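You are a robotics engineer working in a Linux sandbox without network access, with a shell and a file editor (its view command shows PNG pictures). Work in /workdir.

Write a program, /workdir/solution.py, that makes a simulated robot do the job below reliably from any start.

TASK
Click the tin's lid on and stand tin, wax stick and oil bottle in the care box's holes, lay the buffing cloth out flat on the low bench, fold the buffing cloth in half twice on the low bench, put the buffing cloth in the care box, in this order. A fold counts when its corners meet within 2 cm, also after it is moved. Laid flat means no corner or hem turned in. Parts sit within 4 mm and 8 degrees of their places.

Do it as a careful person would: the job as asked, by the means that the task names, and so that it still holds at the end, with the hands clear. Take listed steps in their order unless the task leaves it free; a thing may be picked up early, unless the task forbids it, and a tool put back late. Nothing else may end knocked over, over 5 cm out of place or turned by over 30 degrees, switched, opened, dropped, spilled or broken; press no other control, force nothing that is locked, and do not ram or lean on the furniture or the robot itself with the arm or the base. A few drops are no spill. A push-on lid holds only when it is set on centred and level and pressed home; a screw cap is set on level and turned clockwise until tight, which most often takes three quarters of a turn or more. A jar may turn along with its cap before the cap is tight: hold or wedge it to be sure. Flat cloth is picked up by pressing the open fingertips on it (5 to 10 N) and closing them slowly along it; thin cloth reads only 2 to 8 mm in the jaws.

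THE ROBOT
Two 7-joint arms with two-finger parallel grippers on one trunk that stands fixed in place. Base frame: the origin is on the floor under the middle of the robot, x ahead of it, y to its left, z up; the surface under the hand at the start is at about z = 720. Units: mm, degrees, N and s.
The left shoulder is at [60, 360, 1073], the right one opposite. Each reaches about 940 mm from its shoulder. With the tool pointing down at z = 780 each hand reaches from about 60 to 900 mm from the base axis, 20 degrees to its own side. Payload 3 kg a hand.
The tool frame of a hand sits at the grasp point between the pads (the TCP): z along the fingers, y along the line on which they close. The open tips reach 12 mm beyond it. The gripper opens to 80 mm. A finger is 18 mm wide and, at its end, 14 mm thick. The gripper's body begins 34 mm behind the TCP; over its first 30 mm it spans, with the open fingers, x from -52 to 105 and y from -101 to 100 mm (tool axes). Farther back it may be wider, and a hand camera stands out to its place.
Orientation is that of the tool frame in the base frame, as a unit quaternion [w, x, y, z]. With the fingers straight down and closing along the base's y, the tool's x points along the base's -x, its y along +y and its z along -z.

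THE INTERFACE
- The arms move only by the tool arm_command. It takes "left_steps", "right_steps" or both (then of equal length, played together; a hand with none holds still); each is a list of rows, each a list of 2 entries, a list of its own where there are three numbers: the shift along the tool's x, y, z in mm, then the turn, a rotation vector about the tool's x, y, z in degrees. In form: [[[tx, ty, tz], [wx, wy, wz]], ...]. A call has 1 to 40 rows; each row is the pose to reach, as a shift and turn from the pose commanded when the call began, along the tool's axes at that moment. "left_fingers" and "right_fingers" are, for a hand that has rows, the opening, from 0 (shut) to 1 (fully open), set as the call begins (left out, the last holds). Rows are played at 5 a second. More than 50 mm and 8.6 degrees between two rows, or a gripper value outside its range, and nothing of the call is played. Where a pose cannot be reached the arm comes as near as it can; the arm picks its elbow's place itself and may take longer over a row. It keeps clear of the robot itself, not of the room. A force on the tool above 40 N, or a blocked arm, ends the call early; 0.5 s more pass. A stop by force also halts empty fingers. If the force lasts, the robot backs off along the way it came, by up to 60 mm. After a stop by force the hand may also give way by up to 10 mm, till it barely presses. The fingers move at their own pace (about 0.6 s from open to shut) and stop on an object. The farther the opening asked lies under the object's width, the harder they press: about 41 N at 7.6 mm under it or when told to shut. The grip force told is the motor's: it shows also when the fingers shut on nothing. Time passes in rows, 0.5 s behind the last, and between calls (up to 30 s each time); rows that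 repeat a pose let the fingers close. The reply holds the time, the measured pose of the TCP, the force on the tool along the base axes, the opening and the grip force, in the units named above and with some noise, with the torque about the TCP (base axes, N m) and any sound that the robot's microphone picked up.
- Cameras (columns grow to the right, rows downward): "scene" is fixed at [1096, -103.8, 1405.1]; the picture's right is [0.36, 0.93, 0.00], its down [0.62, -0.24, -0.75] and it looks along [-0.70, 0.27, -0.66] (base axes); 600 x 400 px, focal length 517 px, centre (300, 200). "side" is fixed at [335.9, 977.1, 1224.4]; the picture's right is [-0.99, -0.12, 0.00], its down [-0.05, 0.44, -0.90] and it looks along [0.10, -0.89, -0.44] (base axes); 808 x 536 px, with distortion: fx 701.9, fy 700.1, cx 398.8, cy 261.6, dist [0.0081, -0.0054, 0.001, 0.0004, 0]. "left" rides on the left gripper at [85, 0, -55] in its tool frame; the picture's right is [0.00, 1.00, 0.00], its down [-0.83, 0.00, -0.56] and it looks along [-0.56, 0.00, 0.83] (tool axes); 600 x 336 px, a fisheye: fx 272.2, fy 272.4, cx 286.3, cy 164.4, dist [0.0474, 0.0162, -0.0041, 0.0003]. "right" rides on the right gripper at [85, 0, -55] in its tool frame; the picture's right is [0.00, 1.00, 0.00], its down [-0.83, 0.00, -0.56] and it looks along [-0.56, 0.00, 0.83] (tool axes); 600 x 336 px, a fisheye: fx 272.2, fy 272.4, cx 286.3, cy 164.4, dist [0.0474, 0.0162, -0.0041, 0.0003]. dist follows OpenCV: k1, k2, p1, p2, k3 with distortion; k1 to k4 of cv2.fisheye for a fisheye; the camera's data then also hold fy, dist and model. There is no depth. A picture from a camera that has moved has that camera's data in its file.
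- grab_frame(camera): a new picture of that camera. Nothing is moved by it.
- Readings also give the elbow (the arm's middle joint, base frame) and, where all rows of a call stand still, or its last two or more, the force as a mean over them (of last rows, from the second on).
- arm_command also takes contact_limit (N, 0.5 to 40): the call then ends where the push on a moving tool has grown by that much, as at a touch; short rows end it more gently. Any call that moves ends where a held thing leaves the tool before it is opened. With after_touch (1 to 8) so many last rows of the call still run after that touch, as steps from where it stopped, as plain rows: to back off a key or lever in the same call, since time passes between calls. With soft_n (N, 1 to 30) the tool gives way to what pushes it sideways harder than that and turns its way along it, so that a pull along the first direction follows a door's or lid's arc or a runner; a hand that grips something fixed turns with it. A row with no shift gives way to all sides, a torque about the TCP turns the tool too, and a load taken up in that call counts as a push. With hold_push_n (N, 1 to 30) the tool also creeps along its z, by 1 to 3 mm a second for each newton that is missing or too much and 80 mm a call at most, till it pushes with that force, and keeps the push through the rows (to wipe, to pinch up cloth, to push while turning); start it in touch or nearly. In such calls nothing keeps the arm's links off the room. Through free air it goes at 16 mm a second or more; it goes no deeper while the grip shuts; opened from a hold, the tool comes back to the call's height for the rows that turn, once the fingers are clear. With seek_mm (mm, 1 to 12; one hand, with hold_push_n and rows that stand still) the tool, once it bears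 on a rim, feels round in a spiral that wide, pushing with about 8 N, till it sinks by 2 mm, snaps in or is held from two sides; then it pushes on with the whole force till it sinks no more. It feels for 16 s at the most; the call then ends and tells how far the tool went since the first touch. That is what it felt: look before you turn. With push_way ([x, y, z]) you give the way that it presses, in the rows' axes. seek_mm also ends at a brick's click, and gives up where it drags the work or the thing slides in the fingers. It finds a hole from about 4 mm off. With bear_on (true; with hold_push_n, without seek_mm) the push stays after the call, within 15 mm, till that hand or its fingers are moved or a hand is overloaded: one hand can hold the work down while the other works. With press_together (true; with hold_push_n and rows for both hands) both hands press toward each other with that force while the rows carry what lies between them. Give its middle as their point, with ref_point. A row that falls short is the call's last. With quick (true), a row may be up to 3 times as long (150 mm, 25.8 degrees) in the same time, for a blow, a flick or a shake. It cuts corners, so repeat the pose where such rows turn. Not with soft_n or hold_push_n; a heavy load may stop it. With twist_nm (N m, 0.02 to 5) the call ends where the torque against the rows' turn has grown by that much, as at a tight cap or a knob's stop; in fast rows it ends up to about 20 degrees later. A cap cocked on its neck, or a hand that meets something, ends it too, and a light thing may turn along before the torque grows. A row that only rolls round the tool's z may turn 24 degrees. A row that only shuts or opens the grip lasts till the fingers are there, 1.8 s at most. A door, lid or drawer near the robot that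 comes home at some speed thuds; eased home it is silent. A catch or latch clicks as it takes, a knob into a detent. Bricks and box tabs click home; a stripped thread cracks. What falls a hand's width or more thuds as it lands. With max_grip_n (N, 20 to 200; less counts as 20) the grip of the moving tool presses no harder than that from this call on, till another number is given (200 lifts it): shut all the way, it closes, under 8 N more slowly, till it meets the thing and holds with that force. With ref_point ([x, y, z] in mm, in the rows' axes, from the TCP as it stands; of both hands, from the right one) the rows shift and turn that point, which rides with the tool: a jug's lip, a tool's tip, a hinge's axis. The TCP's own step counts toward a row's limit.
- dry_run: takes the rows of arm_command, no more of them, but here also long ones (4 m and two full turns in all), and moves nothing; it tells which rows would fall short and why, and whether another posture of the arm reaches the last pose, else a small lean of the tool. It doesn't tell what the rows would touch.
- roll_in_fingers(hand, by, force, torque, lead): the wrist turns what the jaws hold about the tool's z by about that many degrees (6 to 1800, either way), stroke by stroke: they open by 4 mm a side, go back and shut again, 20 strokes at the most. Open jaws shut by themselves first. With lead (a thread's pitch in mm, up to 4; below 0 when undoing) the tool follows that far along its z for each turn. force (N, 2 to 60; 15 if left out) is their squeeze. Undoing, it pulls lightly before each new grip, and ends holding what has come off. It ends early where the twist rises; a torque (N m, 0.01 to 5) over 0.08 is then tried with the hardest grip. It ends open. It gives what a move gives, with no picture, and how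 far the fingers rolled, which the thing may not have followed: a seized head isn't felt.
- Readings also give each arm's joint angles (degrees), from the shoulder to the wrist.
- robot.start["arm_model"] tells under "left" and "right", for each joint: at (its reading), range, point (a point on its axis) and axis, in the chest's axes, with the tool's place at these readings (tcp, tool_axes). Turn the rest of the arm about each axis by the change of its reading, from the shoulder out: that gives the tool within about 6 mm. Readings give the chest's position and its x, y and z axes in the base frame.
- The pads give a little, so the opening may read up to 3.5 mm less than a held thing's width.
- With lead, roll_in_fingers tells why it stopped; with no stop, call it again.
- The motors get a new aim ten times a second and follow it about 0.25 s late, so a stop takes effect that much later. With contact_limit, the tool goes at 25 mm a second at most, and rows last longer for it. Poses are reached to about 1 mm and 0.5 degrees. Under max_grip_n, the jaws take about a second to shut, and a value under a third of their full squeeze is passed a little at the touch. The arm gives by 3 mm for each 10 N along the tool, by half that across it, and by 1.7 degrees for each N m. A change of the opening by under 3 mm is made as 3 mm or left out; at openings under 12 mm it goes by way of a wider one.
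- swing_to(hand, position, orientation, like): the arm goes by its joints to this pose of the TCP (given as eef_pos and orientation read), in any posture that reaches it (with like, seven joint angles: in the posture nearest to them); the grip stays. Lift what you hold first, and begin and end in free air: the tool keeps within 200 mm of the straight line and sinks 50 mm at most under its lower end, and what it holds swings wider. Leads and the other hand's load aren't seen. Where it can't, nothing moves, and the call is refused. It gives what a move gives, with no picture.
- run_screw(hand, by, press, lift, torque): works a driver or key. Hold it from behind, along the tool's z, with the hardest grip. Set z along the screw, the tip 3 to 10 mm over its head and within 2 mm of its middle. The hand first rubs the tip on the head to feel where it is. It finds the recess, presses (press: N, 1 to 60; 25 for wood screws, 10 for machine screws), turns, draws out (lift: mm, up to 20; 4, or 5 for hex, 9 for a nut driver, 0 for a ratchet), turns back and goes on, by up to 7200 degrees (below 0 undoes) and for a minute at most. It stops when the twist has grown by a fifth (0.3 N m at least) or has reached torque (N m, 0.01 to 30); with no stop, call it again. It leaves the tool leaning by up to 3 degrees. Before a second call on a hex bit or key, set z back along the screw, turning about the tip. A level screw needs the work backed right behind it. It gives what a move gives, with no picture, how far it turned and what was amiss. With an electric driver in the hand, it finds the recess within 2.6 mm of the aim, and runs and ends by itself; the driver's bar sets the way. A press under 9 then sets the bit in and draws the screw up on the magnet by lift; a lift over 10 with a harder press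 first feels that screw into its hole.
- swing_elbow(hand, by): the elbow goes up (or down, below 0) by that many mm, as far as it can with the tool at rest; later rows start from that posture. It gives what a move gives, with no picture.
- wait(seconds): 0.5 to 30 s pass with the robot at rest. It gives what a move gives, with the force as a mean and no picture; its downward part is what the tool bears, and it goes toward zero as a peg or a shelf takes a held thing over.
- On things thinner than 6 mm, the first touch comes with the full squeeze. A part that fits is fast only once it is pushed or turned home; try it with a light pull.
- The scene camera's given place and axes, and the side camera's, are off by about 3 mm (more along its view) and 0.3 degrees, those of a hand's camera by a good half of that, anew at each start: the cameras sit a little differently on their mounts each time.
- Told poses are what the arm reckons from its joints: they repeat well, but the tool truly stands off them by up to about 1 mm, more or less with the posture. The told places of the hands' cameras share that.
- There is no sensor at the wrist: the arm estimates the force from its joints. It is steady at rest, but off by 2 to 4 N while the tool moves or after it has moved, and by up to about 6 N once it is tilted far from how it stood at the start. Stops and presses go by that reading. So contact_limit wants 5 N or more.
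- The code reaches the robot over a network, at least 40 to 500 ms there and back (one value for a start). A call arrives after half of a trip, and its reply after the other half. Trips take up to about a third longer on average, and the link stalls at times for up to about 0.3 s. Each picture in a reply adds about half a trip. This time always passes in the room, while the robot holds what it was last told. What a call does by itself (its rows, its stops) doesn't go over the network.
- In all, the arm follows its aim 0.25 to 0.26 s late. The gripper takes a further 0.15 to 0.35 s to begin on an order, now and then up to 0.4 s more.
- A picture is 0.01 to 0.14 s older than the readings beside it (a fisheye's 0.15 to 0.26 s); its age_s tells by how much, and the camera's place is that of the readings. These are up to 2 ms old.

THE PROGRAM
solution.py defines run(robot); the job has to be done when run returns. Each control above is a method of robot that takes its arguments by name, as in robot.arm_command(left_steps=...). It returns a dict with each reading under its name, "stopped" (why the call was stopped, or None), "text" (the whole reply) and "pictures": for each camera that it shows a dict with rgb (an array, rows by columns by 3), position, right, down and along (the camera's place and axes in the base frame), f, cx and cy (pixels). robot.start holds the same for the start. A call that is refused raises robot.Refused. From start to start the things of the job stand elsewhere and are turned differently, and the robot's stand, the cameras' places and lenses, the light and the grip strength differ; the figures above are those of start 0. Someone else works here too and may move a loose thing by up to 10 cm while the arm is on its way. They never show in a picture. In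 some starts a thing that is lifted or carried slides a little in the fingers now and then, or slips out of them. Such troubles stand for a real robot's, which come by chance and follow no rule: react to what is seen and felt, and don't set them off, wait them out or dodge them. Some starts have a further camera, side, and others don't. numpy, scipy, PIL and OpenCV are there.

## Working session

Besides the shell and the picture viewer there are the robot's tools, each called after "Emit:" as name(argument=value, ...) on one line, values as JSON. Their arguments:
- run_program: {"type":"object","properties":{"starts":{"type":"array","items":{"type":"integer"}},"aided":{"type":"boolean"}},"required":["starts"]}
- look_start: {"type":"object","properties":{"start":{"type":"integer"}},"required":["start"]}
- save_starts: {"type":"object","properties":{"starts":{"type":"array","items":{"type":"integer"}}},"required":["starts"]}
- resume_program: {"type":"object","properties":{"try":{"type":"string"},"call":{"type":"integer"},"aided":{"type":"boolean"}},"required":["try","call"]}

Start 0 reads:
clock: 0.0
left_eef_pos: [508.1, 408.2, 1026.8]
left_orientation: [0.0, 0.001, 1.0, -0.001]
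left_contact_force: [0.0, 0.0, 0.0]
left_torque: [0.0, 0.0, 0.0]
left_opening: 80.0
left_grasp_force: 0.1
left_joint angles: [-8.8, -13.5, 2.6, 140.6, 0.8, 52.9, -6.8]
left_elbow: [67.1, 357.2, 1399.9]
right_eef_pos: [594.2, 0.8, 1063.7]
right_orientation: [0.0, 0.001, 1.0, 0.0]
right_contact_force: [0.0, 0.0, 0.0]
right_torque: [0.0, 0.0, 0.0]
right_opening: 80.0
right_grasp_force: 0.0
right_joint angles: [30.2, 17.2, 4.4, 96.6, -1.4, 66.2, 35.0]
right_elbow: [205.9, -268.0, 1350.0]
chest position: [-0.0, -0.1, 1072.9]
chest axes: [[1.0, -0.0002, 0.0], [0.0002, 1.0, 0.0], [0.0, 0.0, 1.0]]
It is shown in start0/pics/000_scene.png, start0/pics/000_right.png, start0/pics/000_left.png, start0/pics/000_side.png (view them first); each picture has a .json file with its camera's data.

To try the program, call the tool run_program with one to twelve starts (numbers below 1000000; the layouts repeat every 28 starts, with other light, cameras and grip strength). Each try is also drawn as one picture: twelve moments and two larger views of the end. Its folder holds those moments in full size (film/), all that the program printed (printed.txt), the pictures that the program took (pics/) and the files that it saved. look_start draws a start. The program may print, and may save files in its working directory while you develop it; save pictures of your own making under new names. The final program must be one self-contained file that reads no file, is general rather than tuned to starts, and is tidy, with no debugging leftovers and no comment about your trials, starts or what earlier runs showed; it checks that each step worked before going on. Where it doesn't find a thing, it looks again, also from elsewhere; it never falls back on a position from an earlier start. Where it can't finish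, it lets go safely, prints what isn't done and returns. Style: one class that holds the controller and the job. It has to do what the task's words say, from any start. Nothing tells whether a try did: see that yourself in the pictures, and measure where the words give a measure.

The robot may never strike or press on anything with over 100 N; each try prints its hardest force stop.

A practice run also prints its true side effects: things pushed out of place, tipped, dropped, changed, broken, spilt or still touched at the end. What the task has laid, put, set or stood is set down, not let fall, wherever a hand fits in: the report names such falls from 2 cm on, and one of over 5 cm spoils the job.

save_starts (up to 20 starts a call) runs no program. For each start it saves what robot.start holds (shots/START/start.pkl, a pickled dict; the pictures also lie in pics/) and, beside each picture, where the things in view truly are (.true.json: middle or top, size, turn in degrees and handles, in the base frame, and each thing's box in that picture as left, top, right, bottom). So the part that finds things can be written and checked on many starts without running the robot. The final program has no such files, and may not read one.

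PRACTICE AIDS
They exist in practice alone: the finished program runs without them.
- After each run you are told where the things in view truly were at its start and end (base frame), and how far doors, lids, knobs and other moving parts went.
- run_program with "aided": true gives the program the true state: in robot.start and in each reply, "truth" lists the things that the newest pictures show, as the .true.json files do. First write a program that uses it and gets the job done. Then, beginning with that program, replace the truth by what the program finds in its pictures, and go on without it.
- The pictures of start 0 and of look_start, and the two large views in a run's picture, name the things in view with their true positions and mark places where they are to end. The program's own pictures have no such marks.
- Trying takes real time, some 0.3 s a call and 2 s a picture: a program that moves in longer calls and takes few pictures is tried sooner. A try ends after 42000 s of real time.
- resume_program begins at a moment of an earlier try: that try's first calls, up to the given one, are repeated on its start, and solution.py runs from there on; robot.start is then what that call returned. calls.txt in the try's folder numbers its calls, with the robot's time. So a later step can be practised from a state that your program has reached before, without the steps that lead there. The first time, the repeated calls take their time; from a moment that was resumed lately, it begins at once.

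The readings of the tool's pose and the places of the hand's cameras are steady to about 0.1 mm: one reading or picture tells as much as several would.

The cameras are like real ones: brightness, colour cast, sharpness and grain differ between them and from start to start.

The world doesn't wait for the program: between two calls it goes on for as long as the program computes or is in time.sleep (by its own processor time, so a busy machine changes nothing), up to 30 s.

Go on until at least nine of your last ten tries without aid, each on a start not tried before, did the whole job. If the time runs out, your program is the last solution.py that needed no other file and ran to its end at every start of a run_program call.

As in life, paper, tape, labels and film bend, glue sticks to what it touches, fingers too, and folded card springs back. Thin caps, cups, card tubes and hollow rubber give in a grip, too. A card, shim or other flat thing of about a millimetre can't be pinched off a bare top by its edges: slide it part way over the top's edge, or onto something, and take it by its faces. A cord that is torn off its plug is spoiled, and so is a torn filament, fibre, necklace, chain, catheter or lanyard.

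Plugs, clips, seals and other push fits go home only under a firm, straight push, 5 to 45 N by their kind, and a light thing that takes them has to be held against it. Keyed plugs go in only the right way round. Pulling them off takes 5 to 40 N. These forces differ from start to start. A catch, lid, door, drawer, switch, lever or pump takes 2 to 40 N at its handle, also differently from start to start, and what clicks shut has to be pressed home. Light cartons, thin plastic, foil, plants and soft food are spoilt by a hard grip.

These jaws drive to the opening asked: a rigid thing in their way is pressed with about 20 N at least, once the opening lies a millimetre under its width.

```bash
cd /workdir; ls -laR . | head -50; nproc; free -g; python3 -V; for f in start0/pics/*.json; do echo $f; cat $f; echo; done
```

```text
.:
total 16
drwxr-xr-x  4 agent agent 4096 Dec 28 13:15 .
drwxr-xr-x 22 root  root  4096 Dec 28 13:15 ..
drwxr-xr-x  2 agent agent 4096 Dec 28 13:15 pics
drwxr-xr-x  3 agent agent 4096 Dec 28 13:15 start0

./pics:
total 8
drwxr-xr-x 2 agent agent 4096 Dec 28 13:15 .
drwxr-xr-x 4 agent agent 4096 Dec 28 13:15 ..

./start0:
total 12
drwxr-xr-x 3 agent agent 4096 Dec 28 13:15 .
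drwxr-xr-x 4 agent agent 4096 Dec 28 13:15 ..
drwxr-xr-x 2 agent agent 4096 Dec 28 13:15 pics

./start0/pics:
total 1644
drwxr-xr-x 2 agent agent   4096 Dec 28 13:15 .
drwxr-xr-x 3 agent agent   4096 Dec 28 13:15 ..
-rw-r--r-- 1 agent agent    270 Jan  1  1970 000_left.json
-rw-r--r-- 1 agent agent 284679 Jan  1  1970 000_left.png
-rw-r--r-- 1 agent agent    269 Jan  1  1970 000_right.json
-rw-r--r-- 1 agent agent 325676 Jan  1  1970 000_right.png
-rw-r--r-- 1 agent agent    195 Jan  1  1970 000_scene.json
-rw-r--r-- 1 agent agent 381682 Jan  1  1970 000_scene.png
-rw-r--r-- 1 agent agent    274 Jan  1  1970 000_side.json
-rw-r--r-- 1 agent agent 655920 Jan  1  1970 000_side.png
2
               total        used        free      shared  buff/cache   available
Mem:               3           0           3           0           0           3
Swap:              0           0           0
Python 3.13.15
start0/pics/000_left.json
{"position": [423.3, 407.2, 1082.3], "right": [0.0009, 1.0, -0.0015], "down": [0.8275, 0.0001, 0.5616], "along": [0.5616, -0.0017, -0.8275], "f": 272.2, "cx": 286.3, "cy": 164.4, "fy": 272.4, "dist": [0.0474, 0.0162, -0.0041, 0.0003], "model": "fisheye", "age_s": 0.178}
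start0/pics/000_right.json
{"position": [508.9, 2.1, 1118.7], "right": [0.0012, 1.0, -0.0008], "down": [0.8273, -0.0006, 0.5617], "along": [0.5617, -0.0014, -0.8273], "f": 272.2, "cx": 286.3, "cy": 164.4, "fy": 272.4, "dist": [0.0474, 0.0162, -0.0041, 0.0003], "model": "fisheye", "age_s": 0.187}
start0/pics/000_scene.json
{"position": [1096.0, -103.8, 1405.1], "right": [0.3561, 0.9344, 0.0], "down": [0.6192, -0.236, -0.749], "along": [-0.6999, 0.2667, -0.6626], "f": 517.0, "cx": 300.0, "cy": 200.0, "age_s": 0.074}
start0/pics/000_side.json
{"position": [335.9, 977.1, 1224.4], "right": [-0.9932, -0.1165, 0.0], "down": [-0.0518, 0.4415, -0.8958], "along": [0.1043, -0.8897, -0.4445], "f": 701.9, "cx": 398.8, "cy": 261.6, "fy": 700.1, "dist": [0.0081, -0.0054, 0.001, 0.0004, 0], "model": "radial", "age_s": 0.071}
```

View /workdir/start0/pics/000_scene.png

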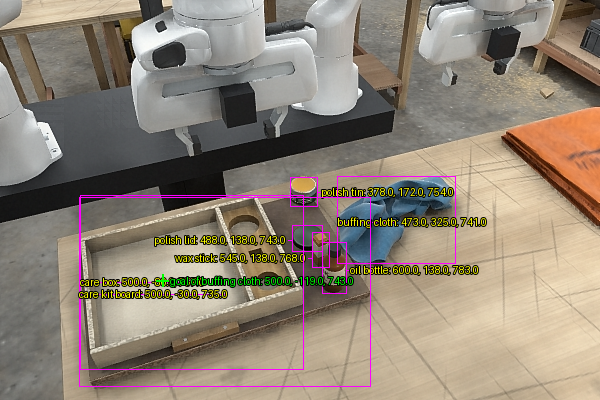

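View /workdir/start0/pics/000_right.png

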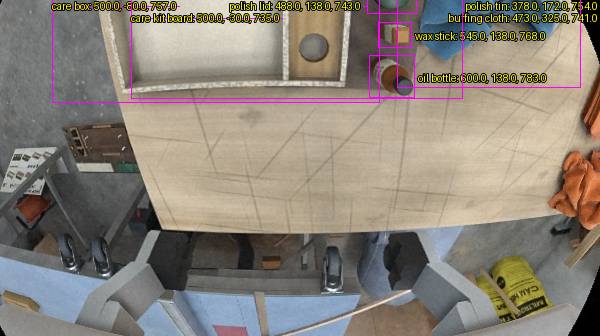

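View /workdir/start0/pics/000_left.png

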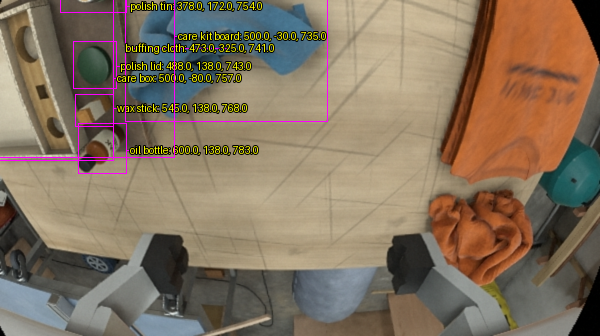

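View /workdir/start0/pics/000_side.png

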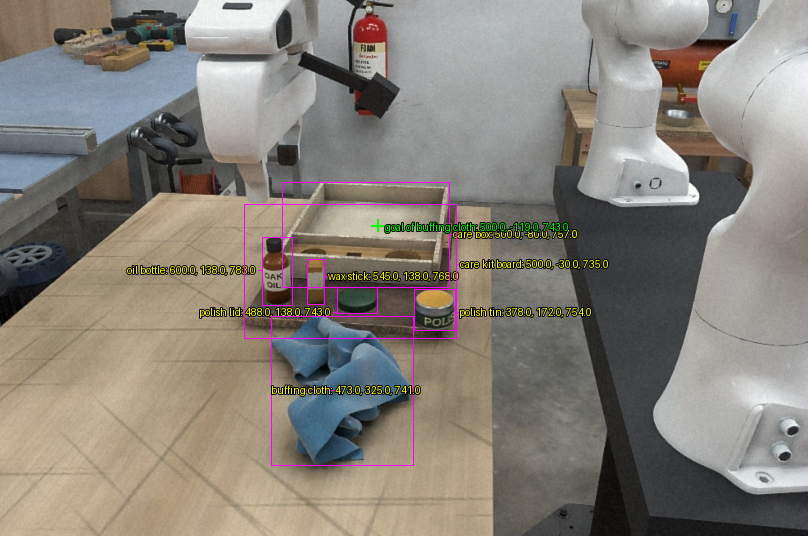

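Emit:
save_starts(starts=[0,1,2,3,4,5,6,7,8,9,10,11,12,13])

```text
shots/0: start.pkl, pics/000_scene.true.json, pics/000_right.true.json, pics/000_left.true.json, pics/000_side.true.json
shots/1: start.pkl, pics/000_scene.true.json, pics/000_right.true.json, pics/000_left.true.json, pics/000_side.true.json
shots/2: start.pkl, pics/000_scene.true.json, pics/000_right.true.json, pics/000_left.true.json, pics/000_side.true.json
shots/3: start.pkl, pics/000_scene.true.json, pics/000_right.true.json, pics/000_left.true.json, pics/000_side.true.json
shots/4: start.pkl, pics/000_scene.true.json, pics/000_right.true.json, pics/000_left.true.json, pics/000_side.true.json
shots/5: start.pkl, pics/000_scene.true.json, pics/000_right.true.json, pics/000_left.true.json, pics/000_side.true.json
shots/6: start.pkl, pics/000_scene.true.json, pics/000_right.true.json, pics/000_left.true.json, pics/000_side.true.json
shots/7: start.pkl, pics/000_scene.true.json, pics/000_right.true.json, pics/000_left.true.json, pics/000_side.true.json
shots/8: start.pkl, pics/000_scene.true.json, pics/000_right.true.json, pics/000_left.true.json, pics/000_side.true.json
shots/9: start.pkl, pics/000_scene.true.json, pics/000_right.true.json, pics/000_left.true.json, pics/000_side.true.json
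shots/10: start.pkl, pics/000_scene.true.json, pics/000_right.true.json, pics/000_left.true.json, pics/000_side.true.json
shots/11: start.pkl, pics/000_scene.true.json, pics/000_right.true.json, pics/000_left.true.json, pics/000_side.true.json
shots/12: start.pkl, pics/000_scene.true.json, pics/000_right.true.json, pics/000_left.true.json, pics/000_side.true.json
shots/13: start.pkl, pics/000_scene.true.json, pics/000_right.true.json, pics/000_left.true.json, pics/000_side.true.json
```

```bash
cd /workdir; ls -R shots/0 shots/1; for f in shots/0/pics/*.true.json; do echo $f; cat $f; echo; done; python3 -c "
import pickle
d=pickle.load(open('shots/0/start.pkl','rb'))
for k,v in d.items():
    if k=='pictures':
        for c,p in v.items(): print(c,{a:(b.shape if a=='rgb' else b) for a,b in p.items()})
    else: print(k,v)
"; pip list 2>/dev/null
```

```text
shots/0:
pics
start.pkl

shots/0/pics:
000_left.json
000_left.png
000_left.true.json
000_right.json
000_right.png
000_right.true.json
000_scene.json
000_scene.png
000_scene.true.json
000_side.json
000_side.png
000_side.true.json

shots/1:
pics
start.pkl

shots/1/pics:
000_left.json
000_left.png
000_left.true.json
000_right.json
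000_right.png
000_right.true.json
000_scene.json
000_scene.png
000_scene.true.json
000_side.json
000_side.png
000_side.true.json
shots/0/pics/000_left.true.json
{"time_s": 0.0, "things": [{"name": "polish tin", "centre": [378.0, 172.0, 754.0], "size": [52.0, 52.0, 34.0], "yaw": -50.0, "tilt": 0, "foot_top_z": [737.0, 771.0], "box": [60, -51, 126, 12]}, {"name": "wax stick", "centre": [545.0, 138.0, 768.0], "size": [20.0, 20.0, 62.0], "yaw": -82.0, "tilt": 0, "foot_top_z": [737.0, 799.0], "box": [75, 94, 113, 126]}, {"name": "oil bottle", "centre": [600.0, 138.0, 783.0], "size": [36.0, 36.0, 92.0], "yaw": -90.0, "tilt": 0, "foot_top_z": [737.0, 829.0], "box": [78, 123, 126, 173]}, {"name": "polish lid", "centre": [488.0, 138.0, 743.0], "size": [55.0, 55.0, 12.0], "yaw": -90.0, "tilt": 0, "foot_top_z": [737.0, 749.0], "box": [73, 41, 116, 88]}, {"name": "buffing cloth", "centre": [473.0, 325.0, 741.0], "corners": [[576.0, 234.0, 736.0], [476.0, 452.0, 744.0], [433.0, 428.0, 721.0], [455.0, 212.0, 721.0]], "top_z": 788.0, "own_corners": [[433.0, 428.0, 721.0], [475.0, 312.0, 721.0], [546.0, 234.0, 721.0], [396.0, 324.0, 721.0]], "lies_open": 0.22, "box": [125, -30, 327, 121]}, {"name": "low bench", "top": [633.0, 340.0, 720.0], "size": [1250.0, 655.0], "yaw": -90.0}, {"name": "care box", "top": [500.0, -119.0, 743.0], "size": [219.0, 222.0], "yaw": -90.0}, {"name": "care box", "centre": [500.0, -80.0, 757.0], "size": [315.0, 240.0, 40.0], "yaw": -90.0, "tilt": 0, "foot_top_z": [737.0, 777.0], "box": [-47, -25, 113, 160]}, {"name": "care kit board", "centre": [500.0, -30.0, 735.0], "size": [440.0, 270.0, 31.0], "yaw": -90.0, "tilt": 0, "foot_top_z": [720.0, 751.0], "box": [-47, -45, 174, 157]}]}
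shots/0/pics/000_right.true.json
{"time_s": 0.0, "things": [{"name": "polish tin", "centre": [378.0, 172.0, 754.0], "size": [52.0, 52.0, 34.0], "yaw": -50.0, "tilt": 0, "foot_top_z": [737.0, 771.0], "box": [391, -121, 462, -58]}, {"name": "wax stick", "centre": [545.0, 138.0, 768.0], "size": [20.0, 20.0, 62.0], "yaw": -82.0, "tilt": 0, "foot_top_z": [737.0, 799.0], "box": [378, 22, 411, 47]}, {"name": "oil bottle", "centre": [600.0, 138.0, 783.0], "size": [36.0, 36.0, 92.0], "yaw": -90.0, "tilt": 0, "foot_top_z": [737.0, 829.0], "box": [369, 55, 414, 97]}, {"name": "polish lid", "centre": [488.0, 138.0, 743.0], "size": [55.0, 55.0, 12.0], "yaw": -90.0, "tilt": 0, "foot_top_z": [737.0, 749.0], "box": [367, -35, 416, 13]}, {"name": "buffing cloth", "centre": [473.0, 325.0, 741.0], "corners": [[576.0, 234.0, 736.0], [476.0, 452.0, 744.0], [433.0, 428.0, 721.0], [455.0, 212.0, 721.0]], "top_z": 788.0, "own_corners": [[433.0, 428.0, 721.0], [475.0, 312.0, 721.0], [546.0, 234.0, 721.0], [396.0, 324.0, 721.0]], "lies_open": 0.22, "box": [397, -81, 580, 87]}, {"name": "low bench", "top": [633.0, 340.0, 720.0], "size": [1250.0, 655.0], "yaw": -90.0}, {"name": "care box", "top": [500.0, -119.0, 743.0], "size": [219.0, 222.0], "yaw": -90.0}, {"name": "care box", "centre": [500.0, -80.0, 757.0], "size": [315.0, 240.0, 40.0], "yaw": -90.0, "tilt": 0, "foot_top_z": [737.0, 777.0], "box": [52, -107, 379, 102]}, {"name": "care kit board", "centre": [500.0, -30.0, 735.0], "size": [440.0, 270.0, 31.0], "yaw": -90.0, "tilt": 0, "foot_top_z": [720.0, 751.0], "box": [131, -100, 462, 98]}]}
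shots/0/pics/000_scene.true.json
{"time_s": 0.0, "things": [{"name": "polish tin", "centre": [378.0, 172.0, 754.0], "size": [52.0, 52.0, 34.0], "yaw": -50.0, "tilt": 0, "foot_top_z": [737.0, 771.0], "box": [290, 177, 317, 206]}, {"name": "wax stick", "centre": [545.0, 138.0, 768.0], "size": [20.0, 20.0, 62.0], "yaw": -82.0, "tilt": 0, "foot_top_z": [737.0, 799.0], "box": [312, 232, 329, 267]}, {"name": "oil bottle", "centre": [600.0, 138.0, 783.0], "size": [36.0, 36.0, 92.0], "yaw": -90.0, "tilt": 0, "foot_top_z": [737.0, 829.0], "box": [322, 242, 346, 293]}, {"name": "polish lid", "centre": [488.0, 138.0, 743.0], "size": [55.0, 55.0, 12.0], "yaw": -90.0, "tilt": 0, "foot_top_z": [737.0, 749.0], "box": [292, 225, 322, 251]}, {"name": "buffing cloth", "centre": [473.0, 325.0, 741.0], "corners": [[576.0, 234.0, 736.0], [476.0, 452.0, 744.0], [433.0, 428.0, 721.0], [455.0, 212.0, 721.0]], "top_z": 788.0, "own_corners": [[433.0, 428.0, 721.0], [475.0, 312.0, 721.0], [546.0, 234.0, 721.0], [396.0, 324.0, 721.0]], "lies_open": 0.22, "box": [337, 176, 455, 263]}, {"name": "low bench", "top": [633.0, 340.0, 720.0], "size": [1250.0, 655.0], "yaw": -90.0}, {"name": "care box", "top": [500.0, -119.0, 743.0], "size": [219.0, 222.0], "yaw": -90.0}, {"name": "care box", "centre": [500.0, -80.0, 757.0], "size": [315.0, 240.0, 40.0], "yaw": -90.0, "tilt": 0, "foot_top_z": [737.0, 777.0], "box": [80, 195, 303, 369]}, {"name": "care kit board", "centre": [500.0, -30.0, 735.0], "size": [440.0, 270.0, 31.0], "yaw": -90.0, "tilt": 0, "foot_top_z": [720.0, 751.0], "box": [79, 197, 370, 386]}]}
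shots/0/pics/000_side.true.json
{"time_s": 0.0, "things": [{"name": "polish tin", "centre": [378.0, 172.0, 754.0], "size": [52.0, 52.0, 34.0], "yaw": -50.0, "tilt": 0, "foot_top_z": [737.0, 771.0], "box": [414, 289, 455, 330]}, {"name": "wax stick", "centre": [545.0, 138.0, 768.0], "size": [20.0, 20.0, 62.0], "yaw": -82.0, "tilt": 0, "foot_top_z": [737.0, 799.0], "box": [307, 259, 324, 304]}, {"name": "oil bottle", "centre": [600.0, 138.0, 783.0], "size": [36.0, 36.0, 92.0], "yaw": -90.0, "tilt": 0, "foot_top_z": [737.0, 829.0], "box": [262, 237, 292, 305]}, {"name": "polish lid", "centre": [488.0, 138.0, 743.0], "size": [55.0, 55.0, 12.0], "yaw": -90.0, "tilt": 0, "foot_top_z": [737.0, 749.0], "box": [337, 287, 377, 313]}, {"name": "buffing cloth", "centre": [473.0, 325.0, 741.0], "corners": [[576.0, 234.0, 736.0], [476.0, 452.0, 744.0], [433.0, 428.0, 721.0], [455.0, 212.0, 721.0]], "top_z": 788.0, "own_corners": [[433.0, 428.0, 721.0], [475.0, 312.0, 721.0], [546.0, 234.0, 721.0], [396.0, 324.0, 721.0]], "lies_open": 0.22, "box": [271, 316, 413, 465]}, {"name": "low bench", "top": [633.0, 340.0, 720.0], "size": [1250.0, 655.0], "yaw": -90.0}, {"name": "care box", "top": [500.0, -119.0, 743.0], "size": [219.0, 222.0], "yaw": -90.0}, {"name": "care box", "centre": [500.0, -80.0, 757.0], "size": [315.0, 240.0, 40.0], "yaw": -90.0, "tilt": 0, "foot_top_z": [737.0, 777.0], "box": [282, 182, 449, 287]}, {"name": "care kit board", "centre": [500.0, -30.0, 735.0], "size": [440.0, 270.0, 31.0], "yaw": -90.0, "tilt": 0, "foot_top_z": [720.0, 751.0], "box": [244, 204, 456, 338]}]}
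stopped None
text clock: 0.0
left_eef_pos: [508.1, 408.2, 1026.8]
left_orientation: [0.0, 0.001, 1.0, -0.001]
left_contact_force: [0.0, 0.0, 0.0]
left_torque: [0.0, 0.0, 0.0]
left_opening: 80.0
left_grasp_force: 0.1
left_joint angles: [-8.8, -13.5, 2.6, 140.6, 0.8, 52.9, -6.8]
left_elbow: [67.1, 357.2, 1399.9]
right_eef_pos: [594.2, 0.8, 1063.7]
right_orientation: [0.0, 0.001, 1.0, 0.0]
right_contact_force: [0.0, 0.0, 0.0]
right_torque: [0.0, 0.0, 0.0]
right_opening: 80.0
right_grasp_force: 0.0
right_joint angles: [30.2, 17.2, 4.4, 96.6, -1.4, 66.2, 35.0]
right_elbow: [205.9, -268.0, 1350.0]
chest position: [-0.0, -0.1, 1072.9]
chest axes: [[1.0, -0.0002, 0.0], [0.0002, 1.0, 0.0], [0.0, 0.0, 1.0]]
clock 0.0
left_eef_pos [508.1, 408.2, 1026.8]
left_orientation [0.0, 0.001, 1.0, -0.001]
left_contact_force [0.0, 0.0, 0.0]
left_torque [0.0, 0.0, 0.0]
left_opening 80.0
left_grasp_force 0.1
left_joint angles [-8.8, -13.5, 2.6, 140.6, 0.8, 52.9, -6.8]
left_elbow [67.1, 357.2, 1399.9]
right_eef_pos [594.2, 0.8, 1063.7]
right_orientation [0.0, 0.001, 1.0, 0.0]
right_contact_force [0.0, 0.0, 0.0]
right_torque [0.0, 0.0, 0.0]
right_opening 80.0
right_grasp_force 0.0
right_joint angles [30.2, 17.2, 4.4, 96.6, -1.4, 66.2, 35.0]
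right_elbow [205.9, -268.0, 1350.0]
chest position [-0.0, -0.1, 1072.9]
chest axes [[1.0, -0.0002, 0.0], [0.0002, 1.0, 0.0], [0.0, 0.0, 1.0]]
scene {'position': array([1096. , -103.8, 1405.1]), 'right': array([0.3561, 0.9344, 0.    ]), 'down': array([ 0.6192, -0.236 , -0.749 ]), 'along': array([-0.6999,  0.2667, -0.6626]), 'f': 517.0, 'cx': 300.0, 'cy': 200.0, 'age_s': 0.074, 'rgb': (400, 600, 3)}
right {'position': array([ 508.9,    2.1, 1118.7]), 'right': array([ 1.2e-03,  1.0e+00, -8.0e-04]), 'down': array([ 8.273e-01, -6.000e-04,  5.617e-01]), 'along': array([ 0.5617, -0.0014, -0.8273]), 'f': 272.2, 'cx': 286.3, 'cy': 164.4, 'fy': 272.4, 'dist': array([ 0.0474,  0.0162, -0.0041,  0.0003]), 'model': 'fisheye', 'age_s': 0.187, 'rgb': (336, 600, 3)}
left {'position': array([ 423.3,  407.2, 1082.3]), 'right': array([ 9.0e-04,  1.0e+00, -1.5e-03]), 'down': array([8.275e-01, 1.000e-04, 5.616e-01]), 'along': array([ 0.5616, -0.0017, -0.8275]), 'f': 272.2, 'cx': 286.3, 'cy': 164.4, 'fy': 272.4, 'dist': array([ 0.0474,  0.0162, -0.0041,  0.0003]), 'model': 'fisheye', 'age_s': 0.178, 'rgb': (336, 600, 3)}
side {'position': array([ 335.9,  977.1, 1224.4]), 'right': array([-0.9932, -0.1165,  0.    ]), 'down': array([-0.0518,  0.4415, -0.8958]), 'along': array([ 0.1043, -0.8897, -0.4445]), 'f': 701.9, 'cx': 398.8, 'cy': 261.6, 'fy': 700.1, 'dist': array([ 0.0081, -0.0054,  0.001 ,  0.0004,  0.    ]), 'model': 'radial', 'age_s': 0.071, 'rgb': (536, 808, 3)}
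arm_model {'left': {'at': [-8.83, -13.48, 2.6, 140.57, 0.82, 52.91, -6.84], 'range': [[-164.0, 164.0], [-99.0, 99.0], [-164.0, 164.0], [6.0, 174.0], [-164.0, 164.0], [-33.0, 179.0], [-209.0, 119.0]], 'point': [[60.0, 360.0, 0.0], [60.0, 360.0, 0.0], [-12.8, 348.7, 307.3], [67.0, 357.3, 326.5], [420.7, 398.1, 160.7], [420.7, 398.1, 160.7], [508.1, 408.4, 53.7]], 'axis': [[0.0, 0.0, -1.0], [-0.1534, 0.9882, 0.0], [0.2303, 0.0358, -0.9725], [-0.1097, 0.9939, 0.0106], [-0.7921, -0.0938, 0.6032], [-0.1183, 0.993, -0.0009], [0.0001, 0.0009, 1.0]], 'slides': [False, False, False, False, False, False, False], 'tcp': [508.1, 408.3, -46.3], 'tool_axes': [[-1.0, 0.0009, 0.0001], [0.0009, 1.0, -0.0009], [-0.0001, -0.0009, -1.0]]}, 'right': {'at': [30.2, 17.24, 4.36, 96.64, -1.41, 66.17, 35.0], 'range': [[-164.0, 164.0], [-99.0, 99.0], [-164.0, 164.0], [6.0, 174.0], [-164.0, 164.0], [-33.0, 179.0], [-209.0, 119.0]], 'point': [[60.0, -360.0, 0.0], [60.0, -360.0, 0.0], [140.9, -312.9, 301.8], [205.7, -268.0, 277.4], [522.1, -49.4, 197.8], [522.1, -49.4, 197.8], [594.3, 1.0, 90.8]], 'axis': [[0.0, 0.0, 1.0], [-0.503, 0.8643, 0.0], [0.2562, 0.1491, 0.9551], [-0.5643, 0.8253, 0.0226], [0.7499, 0.5238, -0.4039], [-0.5727, 0.8198, 0.0], [0.0, 0.0, -1.0]], 'slides': [False, False, False, False, False, False, False], 'tcp': [594.3, 1.0, -9.2], 'tool_axes': [[-1.0, 0.0011, 0.0], [0.0011, 1.0, 0.0], [0.0, 0.0, -1.0]]}}
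```

Emit:
save_starts(starts=[14,15,16,17,18,19,20,21,22,23,24,25,26,27])

```text
shots/14: start.pkl, pics/000_scene.true.json, pics/000_right.true.json, pics/000_left.true.json, pics/000_side.true.json
shots/15: start.pkl, pics/000_scene.true.json, pics/000_right.true.json, pics/000_left.true.json, pics/000_side.true.json
shots/16: start.pkl, pics/000_scene.true.json, pics/000_right.true.json, pics/000_left.true.json, pics/000_side.true.json
shots/17: start.pkl, pics/000_scene.true.json, pics/000_right.true.json, pics/000_left.true.json, pics/000_side.true.json
shots/18: start.pkl, pics/000_scene.true.json, pics/000_right.true.json, pics/000_left.true.json, pics/000_side.true.json
shots/19: start.pkl, pics/000_scene.true.json, pics/000_right.true.json, pics/000_left.true.json, pics/000_side.true.json
shots/20: start.pkl, pics/000_scene.true.json, pics/000_right.true.json, pics/000_left.true.json, pics/000_side.true.json
shots/21: start.pkl, pics/000_scene.true.json, pics/000_right.true.json, pics/000_left.true.json, pics/000_side.true.json
shots/22: start.pkl, pics/000_scene.true.json, pics/000_right.true.json, pics/000_left.true.json, pics/000_side.true.json
shots/23: start.pkl, pics/000_scene.true.json, pics/000_right.true.json, pics/000_left.true.json, pics/000_side.true.json
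shots/24: start.pkl, pics/000_scene.true.json, pics/000_right.true.json, pics/000_left.true.json, pics/000_side.true.json
shots/25: start.pkl, pics/000_scene.true.json, pics/000_right.true.json, pics/000_left.true.json, pics/000_side.true.json
shots/26: start.pkl, pics/000_scene.true.json, pics/000_right.true.json, pics/000_left.true.json, pics/000_side.true.json
shots/27: start.pkl, pics/000_scene.true.json, pics/000_right.true.json, pics/000_left.true.json, pics/000_side.true.json
```

```bash
cd /workdir; mkdir -p dev; cat > dev/summ.py <<'E'
import pickle,json,glob,numpy as np,cv2
ims=[]
for s in range(28):
    d=pickle.load(open(f'shots/{s}/start.pkl','rb'))
    th={}
    for f in glob.glob(f'shots/{s}/pics/*.true.json'):
        for t in json.load(open(f))['things']:
            th[t['name']+('_top' if 'top' in t else '')]=t
    print('==',s,list(d['pictures']),'L',d['left_eef_pos'],'R',d['right_eef_pos'],'chest',d['chest position'],'scene',d['pictures']['scene']['position'], d['pictures']['scene']['f'], 'side',d['pictures'].get('side',{}).get('position'))
    for k,t in sorted(th.items()):
        print('   ',k,t.get('centre',t.get('top')),t.get('size'),t.get('yaw'),t.get('lies_open',''))
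E
python3 dev/summ.py | head -120
```

```text
== 0 ['scene', 'right', 'left', 'side'] L [508.1, 408.2, 1026.8] R [594.2, 0.8, 1063.7] chest [-0.0, -0.1, 1072.9] scene [1096.  -103.8 1405.1] 517.0 side [ 335.9  977.1 1224.4]
    buffing cloth [473.0, 325.0, 741.0] None None 0.22
    care box [500.0, -80.0, 757.0] [315.0, 240.0, 40.0] -90.0 
    care box_top [500.0, -119.0, 743.0] [219.0, 222.0] -90.0 
    care kit board [500.0, -30.0, 735.0] [440.0, 270.0, 31.0] -90.0 
    low bench_top [633.0, 340.0, 720.0] [1250.0, 655.0] -90.0 
    oil bottle [600.0, 138.0, 783.0] [36.0, 36.0, 92.0] -90.0 
    polish lid [488.0, 138.0, 743.0] [55.0, 55.0, 12.0] -90.0 
    polish tin [378.0, 172.0, 754.0] [52.0, 52.0, 34.0] -50.0 
    wax stick [545.0, 138.0, 768.0] [20.0, 20.0, 62.0] -82.0 
== 1 ['scene', 'right', 'left', 'side'] L [383.3, 365.4, 1031.8] R [573.4, -18.3, 1082.5] chest [0.1, -0.1, 1072.9] scene [ 706.2  812.1 1418.4] 430.9 side [1498.7 -305.7 1305.5]
    buffing cloth [569.0, 329.0, 743.0] None None 0.22
    care box [500.0, -80.0, 757.0] [315.0, 240.0, 40.0] -90.0 
    care box_top [500.0, -119.0, 743.0] [219.0, 222.0] -90.0 
    care kit board [500.0, -30.0, 735.0] [440.0, 270.0, 31.0] -90.0 
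    low bench_top [633.0, 340.0, 720.0] [1250.0, 655.0] -90.0 
    oil bottle [600.0, 138.0, 783.0] [36.0, 36.0, 92.0] -90.0 
    polish lid [488.0, 138.0, 743.0] [55.0, 55.0, 12.0] -90.0 
    polish tin [389.0, 168.0, 754.0] [52.0, 52.0, 34.0] 79.0 
    wax stick [545.0, 138.0, 768.0] [20.0, 20.0, 62.0] -82.0 
== 2 ['scene', 'right', 'left', 'side'] L [464.7, 516.7, 1027.2] R [594.7, 2.5, 989.2] chest [0.2, 0.0, 1073.1] scene [1142.1   73.7 1382.1] 540.1 side [-132.8  959.8 1026.7]
    buffing cloth [499.0, 516.0, 742.0] None None 0.18
    care box [500.0, 20.0, 757.0] [315.0, 240.0, 40.0] -90.0 
    care box_top [500.0, -19.0, 743.0] [219.0, 222.0] -90.0 
    care kit board [500.0, 70.0, 735.0] [440.0, 270.0, 31.0] -90.0 
    low bench_top [633.0, 440.0, 720.0] [1250.0, 655.0] -90.0 
    oil bottle [600.0, 238.0, 783.0] [36.0, 36.0, 92.0] -90.0 
    polish lid [488.0, 238.0, 743.0] [55.0, 55.0, 12.0] -90.0 
    polish tin [387.0, 305.0, 747.0] [52.0, 52.0, 34.0] 119.0 
    wax stick [545.0, 238.0, 768.0] [20.0, 20.0, 62.0] -82.0 
== 3 ['scene', 'right', 'left', 'side'] L [356.5, 461.9, 1074.9] R [589.9, -2.1, 1021.1] chest [-0.1, 0.1, 1072.8] scene [ 660.5  819.7 1488.7] 399.7 side [ 145.  1028.8 1075.9]
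    buffing cloth [558.0, 426.0, 739.0] None None 0.27
    care box [500.0, -30.0, 757.0] [315.0, 240.0, 40.0] -90.0 
    care box_top [500.0, -69.0, 743.0] [219.0, 222.0] -90.0 
    care kit board [500.0, 20.0, 735.0] [440.0, 270.0, 31.0] -90.0 
    low bench_top [632.0, 390.0, 720.0] [1250.0, 655.0] -90.0 
    oil bottle [600.0, 188.0, 783.0] [36.0, 36.0, 92.0] -90.0 
    polish lid [488.0, 188.0, 743.0] [55.0, 55.0, 12.0] -90.0 
    polish tin [410.0, 188.0, 754.0] [52.0, 52.0, 34.0] -90.0 
    wax stick [322.0, 234.0, 730.0] [20.0, 20.0, 62.0] 25.0 
== 4 ['scene', 'right', 'left', 'side'] L [378.1, 404.7, 1055.7] R [523.4, -36.4, 1069.4] chest [0.0, -0.1, 1072.9] scene [ 883.8  -10.1 1608.1] 502.5 side [ 621.5  983.5 1029.6]
    buffing cloth [469.0, 338.0, 743.0] None None 0.25
    care box [450.0, -80.0, 757.0] [315.0, 240.0, 40.0] -90.0 
    care box_top [450.0, -119.0, 743.0] [219.0, 222.0] -90.0 
    care kit board [450.0, -30.0, 735.0] [440.0, 270.0, 31.0] -90.0 
    low bench_top [583.0, 340.0, 720.0] [1250.0, 655.0] -90.0 
    oil bottle [550.0, 138.0, 783.0] [36.0, 36.0, 92.0] -90.0 
    polish lid [438.0, 138.0, 743.0] [55.0, 55.0, 12.0] -90.0 
    polish tin [343.0, 223.0, 746.0] [52.0, 52.0, 34.0] 2.0 
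    wax stick [495.0, 138.0, 768.0] [20.0, 20.0, 62.0] -82.0 
== 5 ['scene', 'right', 'left', 'side'] L [566.6, 334.3, 1074.3] R [481.0, -62.9, 1017.0] chest [0.0, -0.1, 1073.1] scene [ 204.   668.7 1527.7] 483.0 side [ 787.3  820.8 1027.3]
    buffing cloth [526.0, 285.0, 745.0] None None 0.19
    care box [450.0, -180.0, 757.0] [315.0, 240.0, 40.0] -90.0 
    care box_top [450.0, -219.0, 743.0] [219.0, 222.0] -90.0 
    care kit board [450.0, -130.0, 735.0] [440.0, 270.0, 31.0] -90.0 
    low bench_top [583.0, 240.0, 720.0] [1250.0, 655.0] -90.0 
    oil bottle [550.0, 38.0, 783.0] [36.0, 36.0, 92.0] -90.0 
    polish lid [438.0, 38.0, 743.0] [55.0, 55.0, 12.0] -90.0 
    polish tin [360.0, 38.0, 754.0] [52.0, 52.0, 34.0] -90.0 
    wax stick [495.0, 38.0, 768.0] [20.0, 20.0, 62.0] -82.0 
== 6 ['scene', 'right', 'left', 'side'] L [433.7, 315.3, 1010.9] R [483.6, -41.3, 980.9] chest [0.1, -0.1, 1073.1] scene [ 723.5  650.4 1511.7] 389.0 side [ 469.7  967.1 1064.5]
    buffing cloth [485.0, 311.0, 738.0] None None 0.25
    care box [500.0, -130.0, 757.0] [315.0, 240.0, 40.0] -90.0 
    care box_top [500.0, -169.0, 743.0] [219.0, 222.0] -90.0 
    care kit board [500.0, -80.0, 735.0] [440.0, 270.0, 31.0] -90.0 
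    low bench_top [633.0, 290.0, 720.0] [1250.0, 655.0] -90.0 
    oil bottle [600.0, 88.0, 783.0] [36.0, 36.0, 92.0] -90.0 
    polish lid [488.0, 88.0, 743.0] [55.0, 55.0, 12.0] -90.0 
    polish tin [396.0, 135.0, 754.0] [52.0, 52.0, 34.0] 100.0 
    wax stick [545.0, 88.0, 768.0] [20.0, 20.0, 62.0] -82.0 
== 7 ['scene', 'right', 'left', 'side'] L [444.7, 413.1, 1056.7] R [407.5, -50.4, 1052.3] chest [-0.1, -0.2, 1073.0] scene [ 999.9 -340.6 1422.8] 436.0 side [ 375.9  924.7 1219.8]
    buffing cloth [583.0, 351.0, 745.0] None None 0.17
    care box [500.0, -130.0, 757.0] [315.0, 240.0, 40.0] -90.0 
    care box_top [500.0, -169.0, 743.0] [219.0, 222.0] -90.0 
    care kit board [500.0, -80.0, 735.0] [440.0, 270.0, 31.0] -90.0 
    low bench_top [633.0, 290.0, 720.0] [1250.0, 655.0] -90.0 
    oil bottle [600.0, 88.0, 783.0] [36.0, 36.0, 92.0] -90.0 
    polish lid [488.0, 88.0, 743.0] [55.0, 55.0, 12.0] -90.0 
    polish tin [398.0, 155.0, 747.0] [52.0, 52.0, 34.0] 7.0 
    wax stick [419.0, 90.0, 768.0] [20.0, 20.0, 62.0] -20.0 
== 8 ['scene', 'right', 'left', 'side'] L [394.2, 567.6, 981.5] R [405.9, 59.7, 1057.0] chest [0.0, 0.0, 1073.1] scene [1050.2  133.6 1469.1] 538.7 side [1033.3  770.6 1055.1]
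    buffing cloth [530.0, 415.0, 745.0] None None 0.17
    care box [450.0, -30.0, 757.0] [315.0, 240.0, 40.0] -90.0 
    care box_top [450.0, -69.0, 743.0] [219.0, 222.0] -90.0 
    care kit board [450.0, 20.0, 735.0] [440.0, 270.0, 31.0] -90.0 
    folded orange t-shirt [476.0, 853.0, 729.0] [286.0, 372.0, 20.0] -91.0 
    low bench_top [582.0, 390.0, 720.0] [1250.0, 655.0] -90.0 
    oil bottle [550.0, 188.0, 783.0] [36.0, 36.0, 92.0] -90.0 
    polish lid [438.0, 188.0, 743.0] [55.0, 55.0, 12.0] -90.0 
    polish tin [360.0, 188.0, 754.0] [52.0, 52.0, 34.0] -90.0 
    wax stick [495.0, 188.0, 768.0] [20.0, 20.0, 62.0] -82.0 
== 9 ['scene', 'right', 'left', 'side'] L [430.6, 515.6, 982.6] R [479.3, 75.6, 1026.3] chest [0.1, 0.0, 1073.0] scene [1388.6 -101.3 1496. ] 549.5 side [ 194.  1070.8 1134.1]
    buffing cloth [447.0, 422.0, 740.0] None None 0.26
    care box [450.0, 20.0, 757.0] [315.0, 240.0, 40.0] -90.0 
    care box_top [450.0, -19.0, 743.0] [219.0, 222.0] -90.0 
    care kit board [450.0, 70.0, 735.0] [440.0, 270.0, 31.0] -90.0 
    low bench_top [582.0, 440.0, 720.0] [1250.0, 655.0] -90.0 
    oil bottle [550.0, 238.0, 783.0] [36.0, 36.0, 92.0] -90.0 
    polish lid [438.0, 238.0, 743.0] [55.0, 55.0, 12.0] -90.0 
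    polish tin [341.0, 258.0, 754.0] [52.0, 52.0, 34.0] -16.0 
    wax stick [495.0, 238.0, 768.0] [20.0, 20.0, 62.0] -82.0 
== 10 ['scene', 'right', 'left', 'side'] L [423.0, 376.2, 996.6] R [548.4, -141.5, 1029.3] chest [0.1, 0.0, 1072.9] scene [ 664.5  628.  1502. ] 398.6 side [1066.1 -457.4 1109.2]
    buffing cloth [452.0, 263.0, 739.0] None None 0.25
    care box [450.0, -180.0, 757.0] [315.0, 240.0, 40.0] -90.0 
    care box_top [450.0, -219.0, 743.0] [219.0, 222.0] -90.0 
    care kit board [450.0, -130.0, 735.0] [440.0, 270.0, 31.0] -90.0 
    folded orange t-shirt [476.0, 703.0, 729.0] [286.0, 372.0, 20.0] -91.0 
    low bench_top [582.0, 240.0, 720.0] [1250.0, 655.0] -90.0 
    oil bottle [550.0, 38.0, 783.0] [36.0, 36.0, 92.0] -90.0 
    polish lid [438.0, 38.0, 743.0] [55.0, 55.0, 12.0] -90.0 
    polish tin [349.0, 40.0, 754.0] [52.0, 52.0, 34.0] -90.0 
    wax stick [495.0, 38.0, 768.0] [20.0, 20.0, 62.0] -82.0 
== 11 ['scene', 'right', 'left', 'side'] L [487.6, 445.8, 1026.5] R [628.2, -22.1, 983.5] chest [0.0, 0.0, 1073.0] scene [ 291.3 -655.1 1377.6] 489.9 side [ 128.2  896.9 1164.8]
    buffing cloth [489.0, 269.0, 746.0] None None 0.19
    care box [450.0, -130.0, 757.0] [315.0, 240.0, 40.0] -90.0 
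    care box_top [450.0, -169.0, 743.0] [219.0, 222.0] -90.0 
    care kit board [450.0, -80.0, 735.0] [440.0, 270.0, 31.0] -90.0 
    folded orange t-shirt [476.0, 753.0, 729.0] [286.0, 372.0, 20.0] -91.0 
    low bench_top [582.0, 290.0, 720.0] [1250.0, 655.0] -90.0 
    oil bottle [550.0, 88.0, 783.0] [36.0, 36.0, 92.0] -90.0 
```

```bash
cd /workdir; cat > dev/summ.py <<'E'
import pickle,json,glob,numpy as np,cv2
ims=[]
for s in range(28):
    d=pickle.load(open(f'shots/{s}/start.pkl','rb'))
    th={}
    for f in glob.glob(f'shots/{s}/pics/*.true.json'):
        for t in json.load(open(f))['things']:
            th[t['name']+('_top' if 'top' in t else '')]=t
    b=np.array(th['care box']['centre'])
    o=f"{s} box{b[:2].astype(int).tolist()} y{th['care box']['yaw']:.0f} "
    for k in ['polish tin','polish lid','wax stick','oil bottle','buffing cloth']:
        t=th[k]; c=np.array(t['centre']); c[:2]-=b[:2]
        o+=f"{k.split()[1]}{c.astype(int).tolist()}"+(f"y{t['yaw']:.0f}t{t['tilt']} " if 'yaw' in t else '')
    o+=' '+str([k for k in th if k not in ['polish tin','polish lid','wax stick','oil bottle','buffing cloth','care box','care box_top','low bench_top','care kit board']])
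    print(o, 'side' in d['pictures'])
    im=cv2.resize(d['pictures']['scene']['rgb'],(480,320),interpolation=cv2.INTER_AREA)[:,:,::-1].copy()
    cv2.putText(im,str(s),(5,25),0,0.9,(0,255,255),2)
    ims.append(im)
for j in range(3):
    x=ims[j*12:(j+1)*12]
    while len(x)%4: x.append(np.zeros_like(ims[0]))
    cv2.imwrite(f'dev/scene_{j}.png',np.vstack([np.hstack(x[i:i+4]) for i in range(0,len(x),4)]))
E
python3 dev/summ.py; pip list 2>/dev/null; which gcc g++ cc; python3 -c "import cv2,scipy,numpy;print(cv2.__version__,scipy.__version__,numpy.__version__)"
```

```text
0 box[500, -80] y-90 tin[-122, 252, 754]y-50t0 lid[-12, 218, 743]y-90t0 stick[45, 218, 768]y-82t0 bottle[100, 218, 783]y-90t0 cloth[-27, 405, 741] [] True
1 box[500, -80] y-90 tin[-111, 248, 754]y79t0 lid[-12, 218, 743]y-90t0 stick[45, 218, 768]y-82t0 bottle[100, 218, 783]y-90t0 cloth[69, 409, 743] [] True
2 box[500, 20] y-90 tin[-113, 285, 747]y119t33 lid[-12, 218, 743]y-90t0 stick[45, 218, 768]y-82t0 bottle[100, 218, 783]y-90t0 cloth[-1, 496, 742] [] True
3 box[500, -30] y-90 tin[-90, 218, 754]y-90t0 lid[-12, 218, 743]y-90t0 stick[-178, 264, 730]y25t90 bottle[100, 218, 783]y-90t0 cloth[58, 456, 739] [] True
4 box[450, -80] y-90 tin[-107, 303, 746]y2t90 lid[-12, 218, 743]y-90t0 stick[45, 218, 768]y-82t0 bottle[100, 218, 783]y-90t0 cloth[19, 418, 743] [] True
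5 box[450, -180] y-90 tin[-90, 218, 754]y-90t0 lid[-12, 218, 743]y-90t0 stick[45, 218, 768]y-82t0 bottle[100, 218, 783]y-90t0 cloth[76, 465, 745] [] True
6 box[500, -130] y-90 tin[-104, 265, 754]y100t0 lid[-12, 218, 743]y-90t0 stick[45, 218, 768]y-82t0 bottle[100, 218, 783]y-90t0 cloth[-15, 441, 738] [] True
7 box[500, -130] y-90 tin[-102, 285, 747]y7t32 lid[-12, 218, 743]y-90t0 stick[-81, 220, 768]y-20t0 bottle[100, 218, 783]y-90t0 cloth[83, 481, 745] [] True
8 box[450, -30] y-90 tin[-90, 218, 754]y-90t0 lid[-12, 218, 743]y-90t0 stick[45, 218, 768]y-82t0 bottle[100, 218, 783]y-90t0 cloth[80, 445, 745] ['folded orange t-shirt'] True
9 box[450, 20] y-90 tin[-109, 238, 754]y-16t0 lid[-12, 218, 743]y-90t0 stick[45, 218, 768]y-82t0 bottle[100, 218, 783]y-90t0 cloth[-3, 402, 740] [] True
10 box[450, -180] y-90 tin[-101, 220, 754]y-90t0 lid[-12, 218, 743]y-90t0 stick[45, 218, 768]y-82t0 bottle[100, 218, 783]y-90t0 cloth[2, 443, 739] ['folded orange t-shirt'] True
11 box[450, -130] y-90 tin[-100, 256, 754]y21t0 lid[-12, 218, 743]y-90t0 stick[45, 218, 768]y-82t0 bottle[100, 218, 783]y-90t0 cloth[39, 399, 746] ['folded orange t-shirt'] True
12 box[450, -180] y-90 tin[-107, 288, 747]y160t29 lid[-12, 218, 743]y-90t0 stick[45, 218, 768]y-82t0 bottle[100, 218, 783]y-90t0 cloth[54, 498, 746] [] True
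13 box[450, -130] y-90 tin[-118, 206, 754]y112t0 lid[-12, 218, 743]y-90t0 stick[45, 218, 768]y-82t0 bottle[100, 218, 783]y-90t0 cloth[47, 479, 739] ['folded orange t-shirt'] True
14 box[450, -80] y-90 tin[-122, 222, 754]y44t0 lid[-12, 218, 743]y-90t0 stick[45, 218, 768]y-82t0 bottle[100, 218, 783]y-90t0 cloth[48, 397, 742] [] True
15 box[450, -180] y-90 tin[-116, 238, 754]y16t0 lid[-12, 218, 743]y-90t0 stick[45, 218, 768]y-82t0 bottle[100, 218, 783]y-90t0 cloth[25, 459, 740] [] True
16 box[450, -180] y-90 tin[-127, 228, 754]y-123t0 lid[-12, 218, 743]y-90t0 stick[45, 218, 768]y-82t0 bottle[100, 218, 783]y-90t0 cloth[-6, 415, 741] [] True
17 box[500, -180] y-90 tin[-93, 248, 754]y-90t0 lid[-12, 218, 743]y-90t0 stick[45, 218, 768]y-82t0 bottle[100, 218, 783]y-90t0 cloth[-15, 450, 738] [] True
18 box[450, -180] y-90 tin[-128, 253, 754]y176t0 lid[-12, 218, 743]y-90t0 stick[45, 218, 768]y-82t0 bottle[100, 218, 783]y-90t0 cloth[31, 501, 744] ['folded orange t-shirt'] True
19 box[450, -130] y-90 tin[-151, 262, 747]y-172t31 lid[-12, 218, 743]y-90t0 stick[45, 218, 768]y-82t0 bottle[100, 218, 783]y-90t0 cloth[75, 464, 744] ['folded orange t-shirt'] True
20 box[500, -30] y-90 tin[-90, 218, 754]y-90t0 lid[-12, 218, 743]y-90t0 stick[-180, 222, 730]y-139t90 bottle[100, 218, 783]y-90t0 cloth[59, 378, 743] [] True
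21 box[500, -130] y-90 tin[-90, 218, 754]y-90t0 lid[-12, 218, 743]y-90t0 stick[45, 218, 768]y-82t0 bottle[100, 218, 783]y-90t0 cloth[-21, 440, 740] [] True
22 box[450, -180] y-90 tin[-150, 226, 748]y-30t34 lid[-12, 218, 743]y-90t0 stick[45, 218, 768]y-82t0 bottle[100, 218, 783]y-90t0 cloth[71, 435, 736] [] True
23 box[450, -80] y-90 tin[-167, 286, 746]y63t90 lid[-12, 218, 743]y-90t0 stick[45, 218, 768]y-82t0 bottle[100, 218, 783]y-90t0 cloth[75, 441, 740] [] True
24 box[450, -80] y-90 tin[-104, 288, 747]y-40t29 lid[-12, 218, 743]y-90t0 stick[45, 218, 768]y-82t0 bottle[100, 218, 783]y-90t0 cloth[-1, 404, 741] [] True
25 box[450, -80] y-90 tin[-90, 218, 754]y-90t0 lid[-12, 218, 743]y-90t0 stick[45, 218, 768]y-82t0 bottle[100, 218, 783]y-90t0 cloth[52, 488, 740] ['folded orange t-shirt'] True
26 box[500, -130] y-90 tin[-114, 239, 754]y25t0 lid[-12, 218, 743]y-90t0 stick[45, 218, 768]y-82t0 bottle[100, 218, 783]y-90t0 cloth[19, 431, 744] [] True
27 box[450, -180] y-90 tin[-99, 265, 754]y-78t0 lid[-12, 218, 743]y-90t0 stick[45, 218, 768]y-82t0 bottle[100, 218, 783]y-90t0 cloth[-16, 447, 744] ['folded orange t-shirt'] True
4.12.0 1.16.1 2.3.5which: no gcc in (/usr/local/sbin:/usr/local/bin:/usr/sbin:/usr/bin:/sbin:/bin)
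which: no g++ in (/usr/local/sbin:/usr/local/bin:/usr/sbin:/usr/bin:/sbin:/bin)
which: no cc in (/usr/local/sbin:/usr/local/bin:/usr/sbin:/usr/bin:/sbin:/bin)
```

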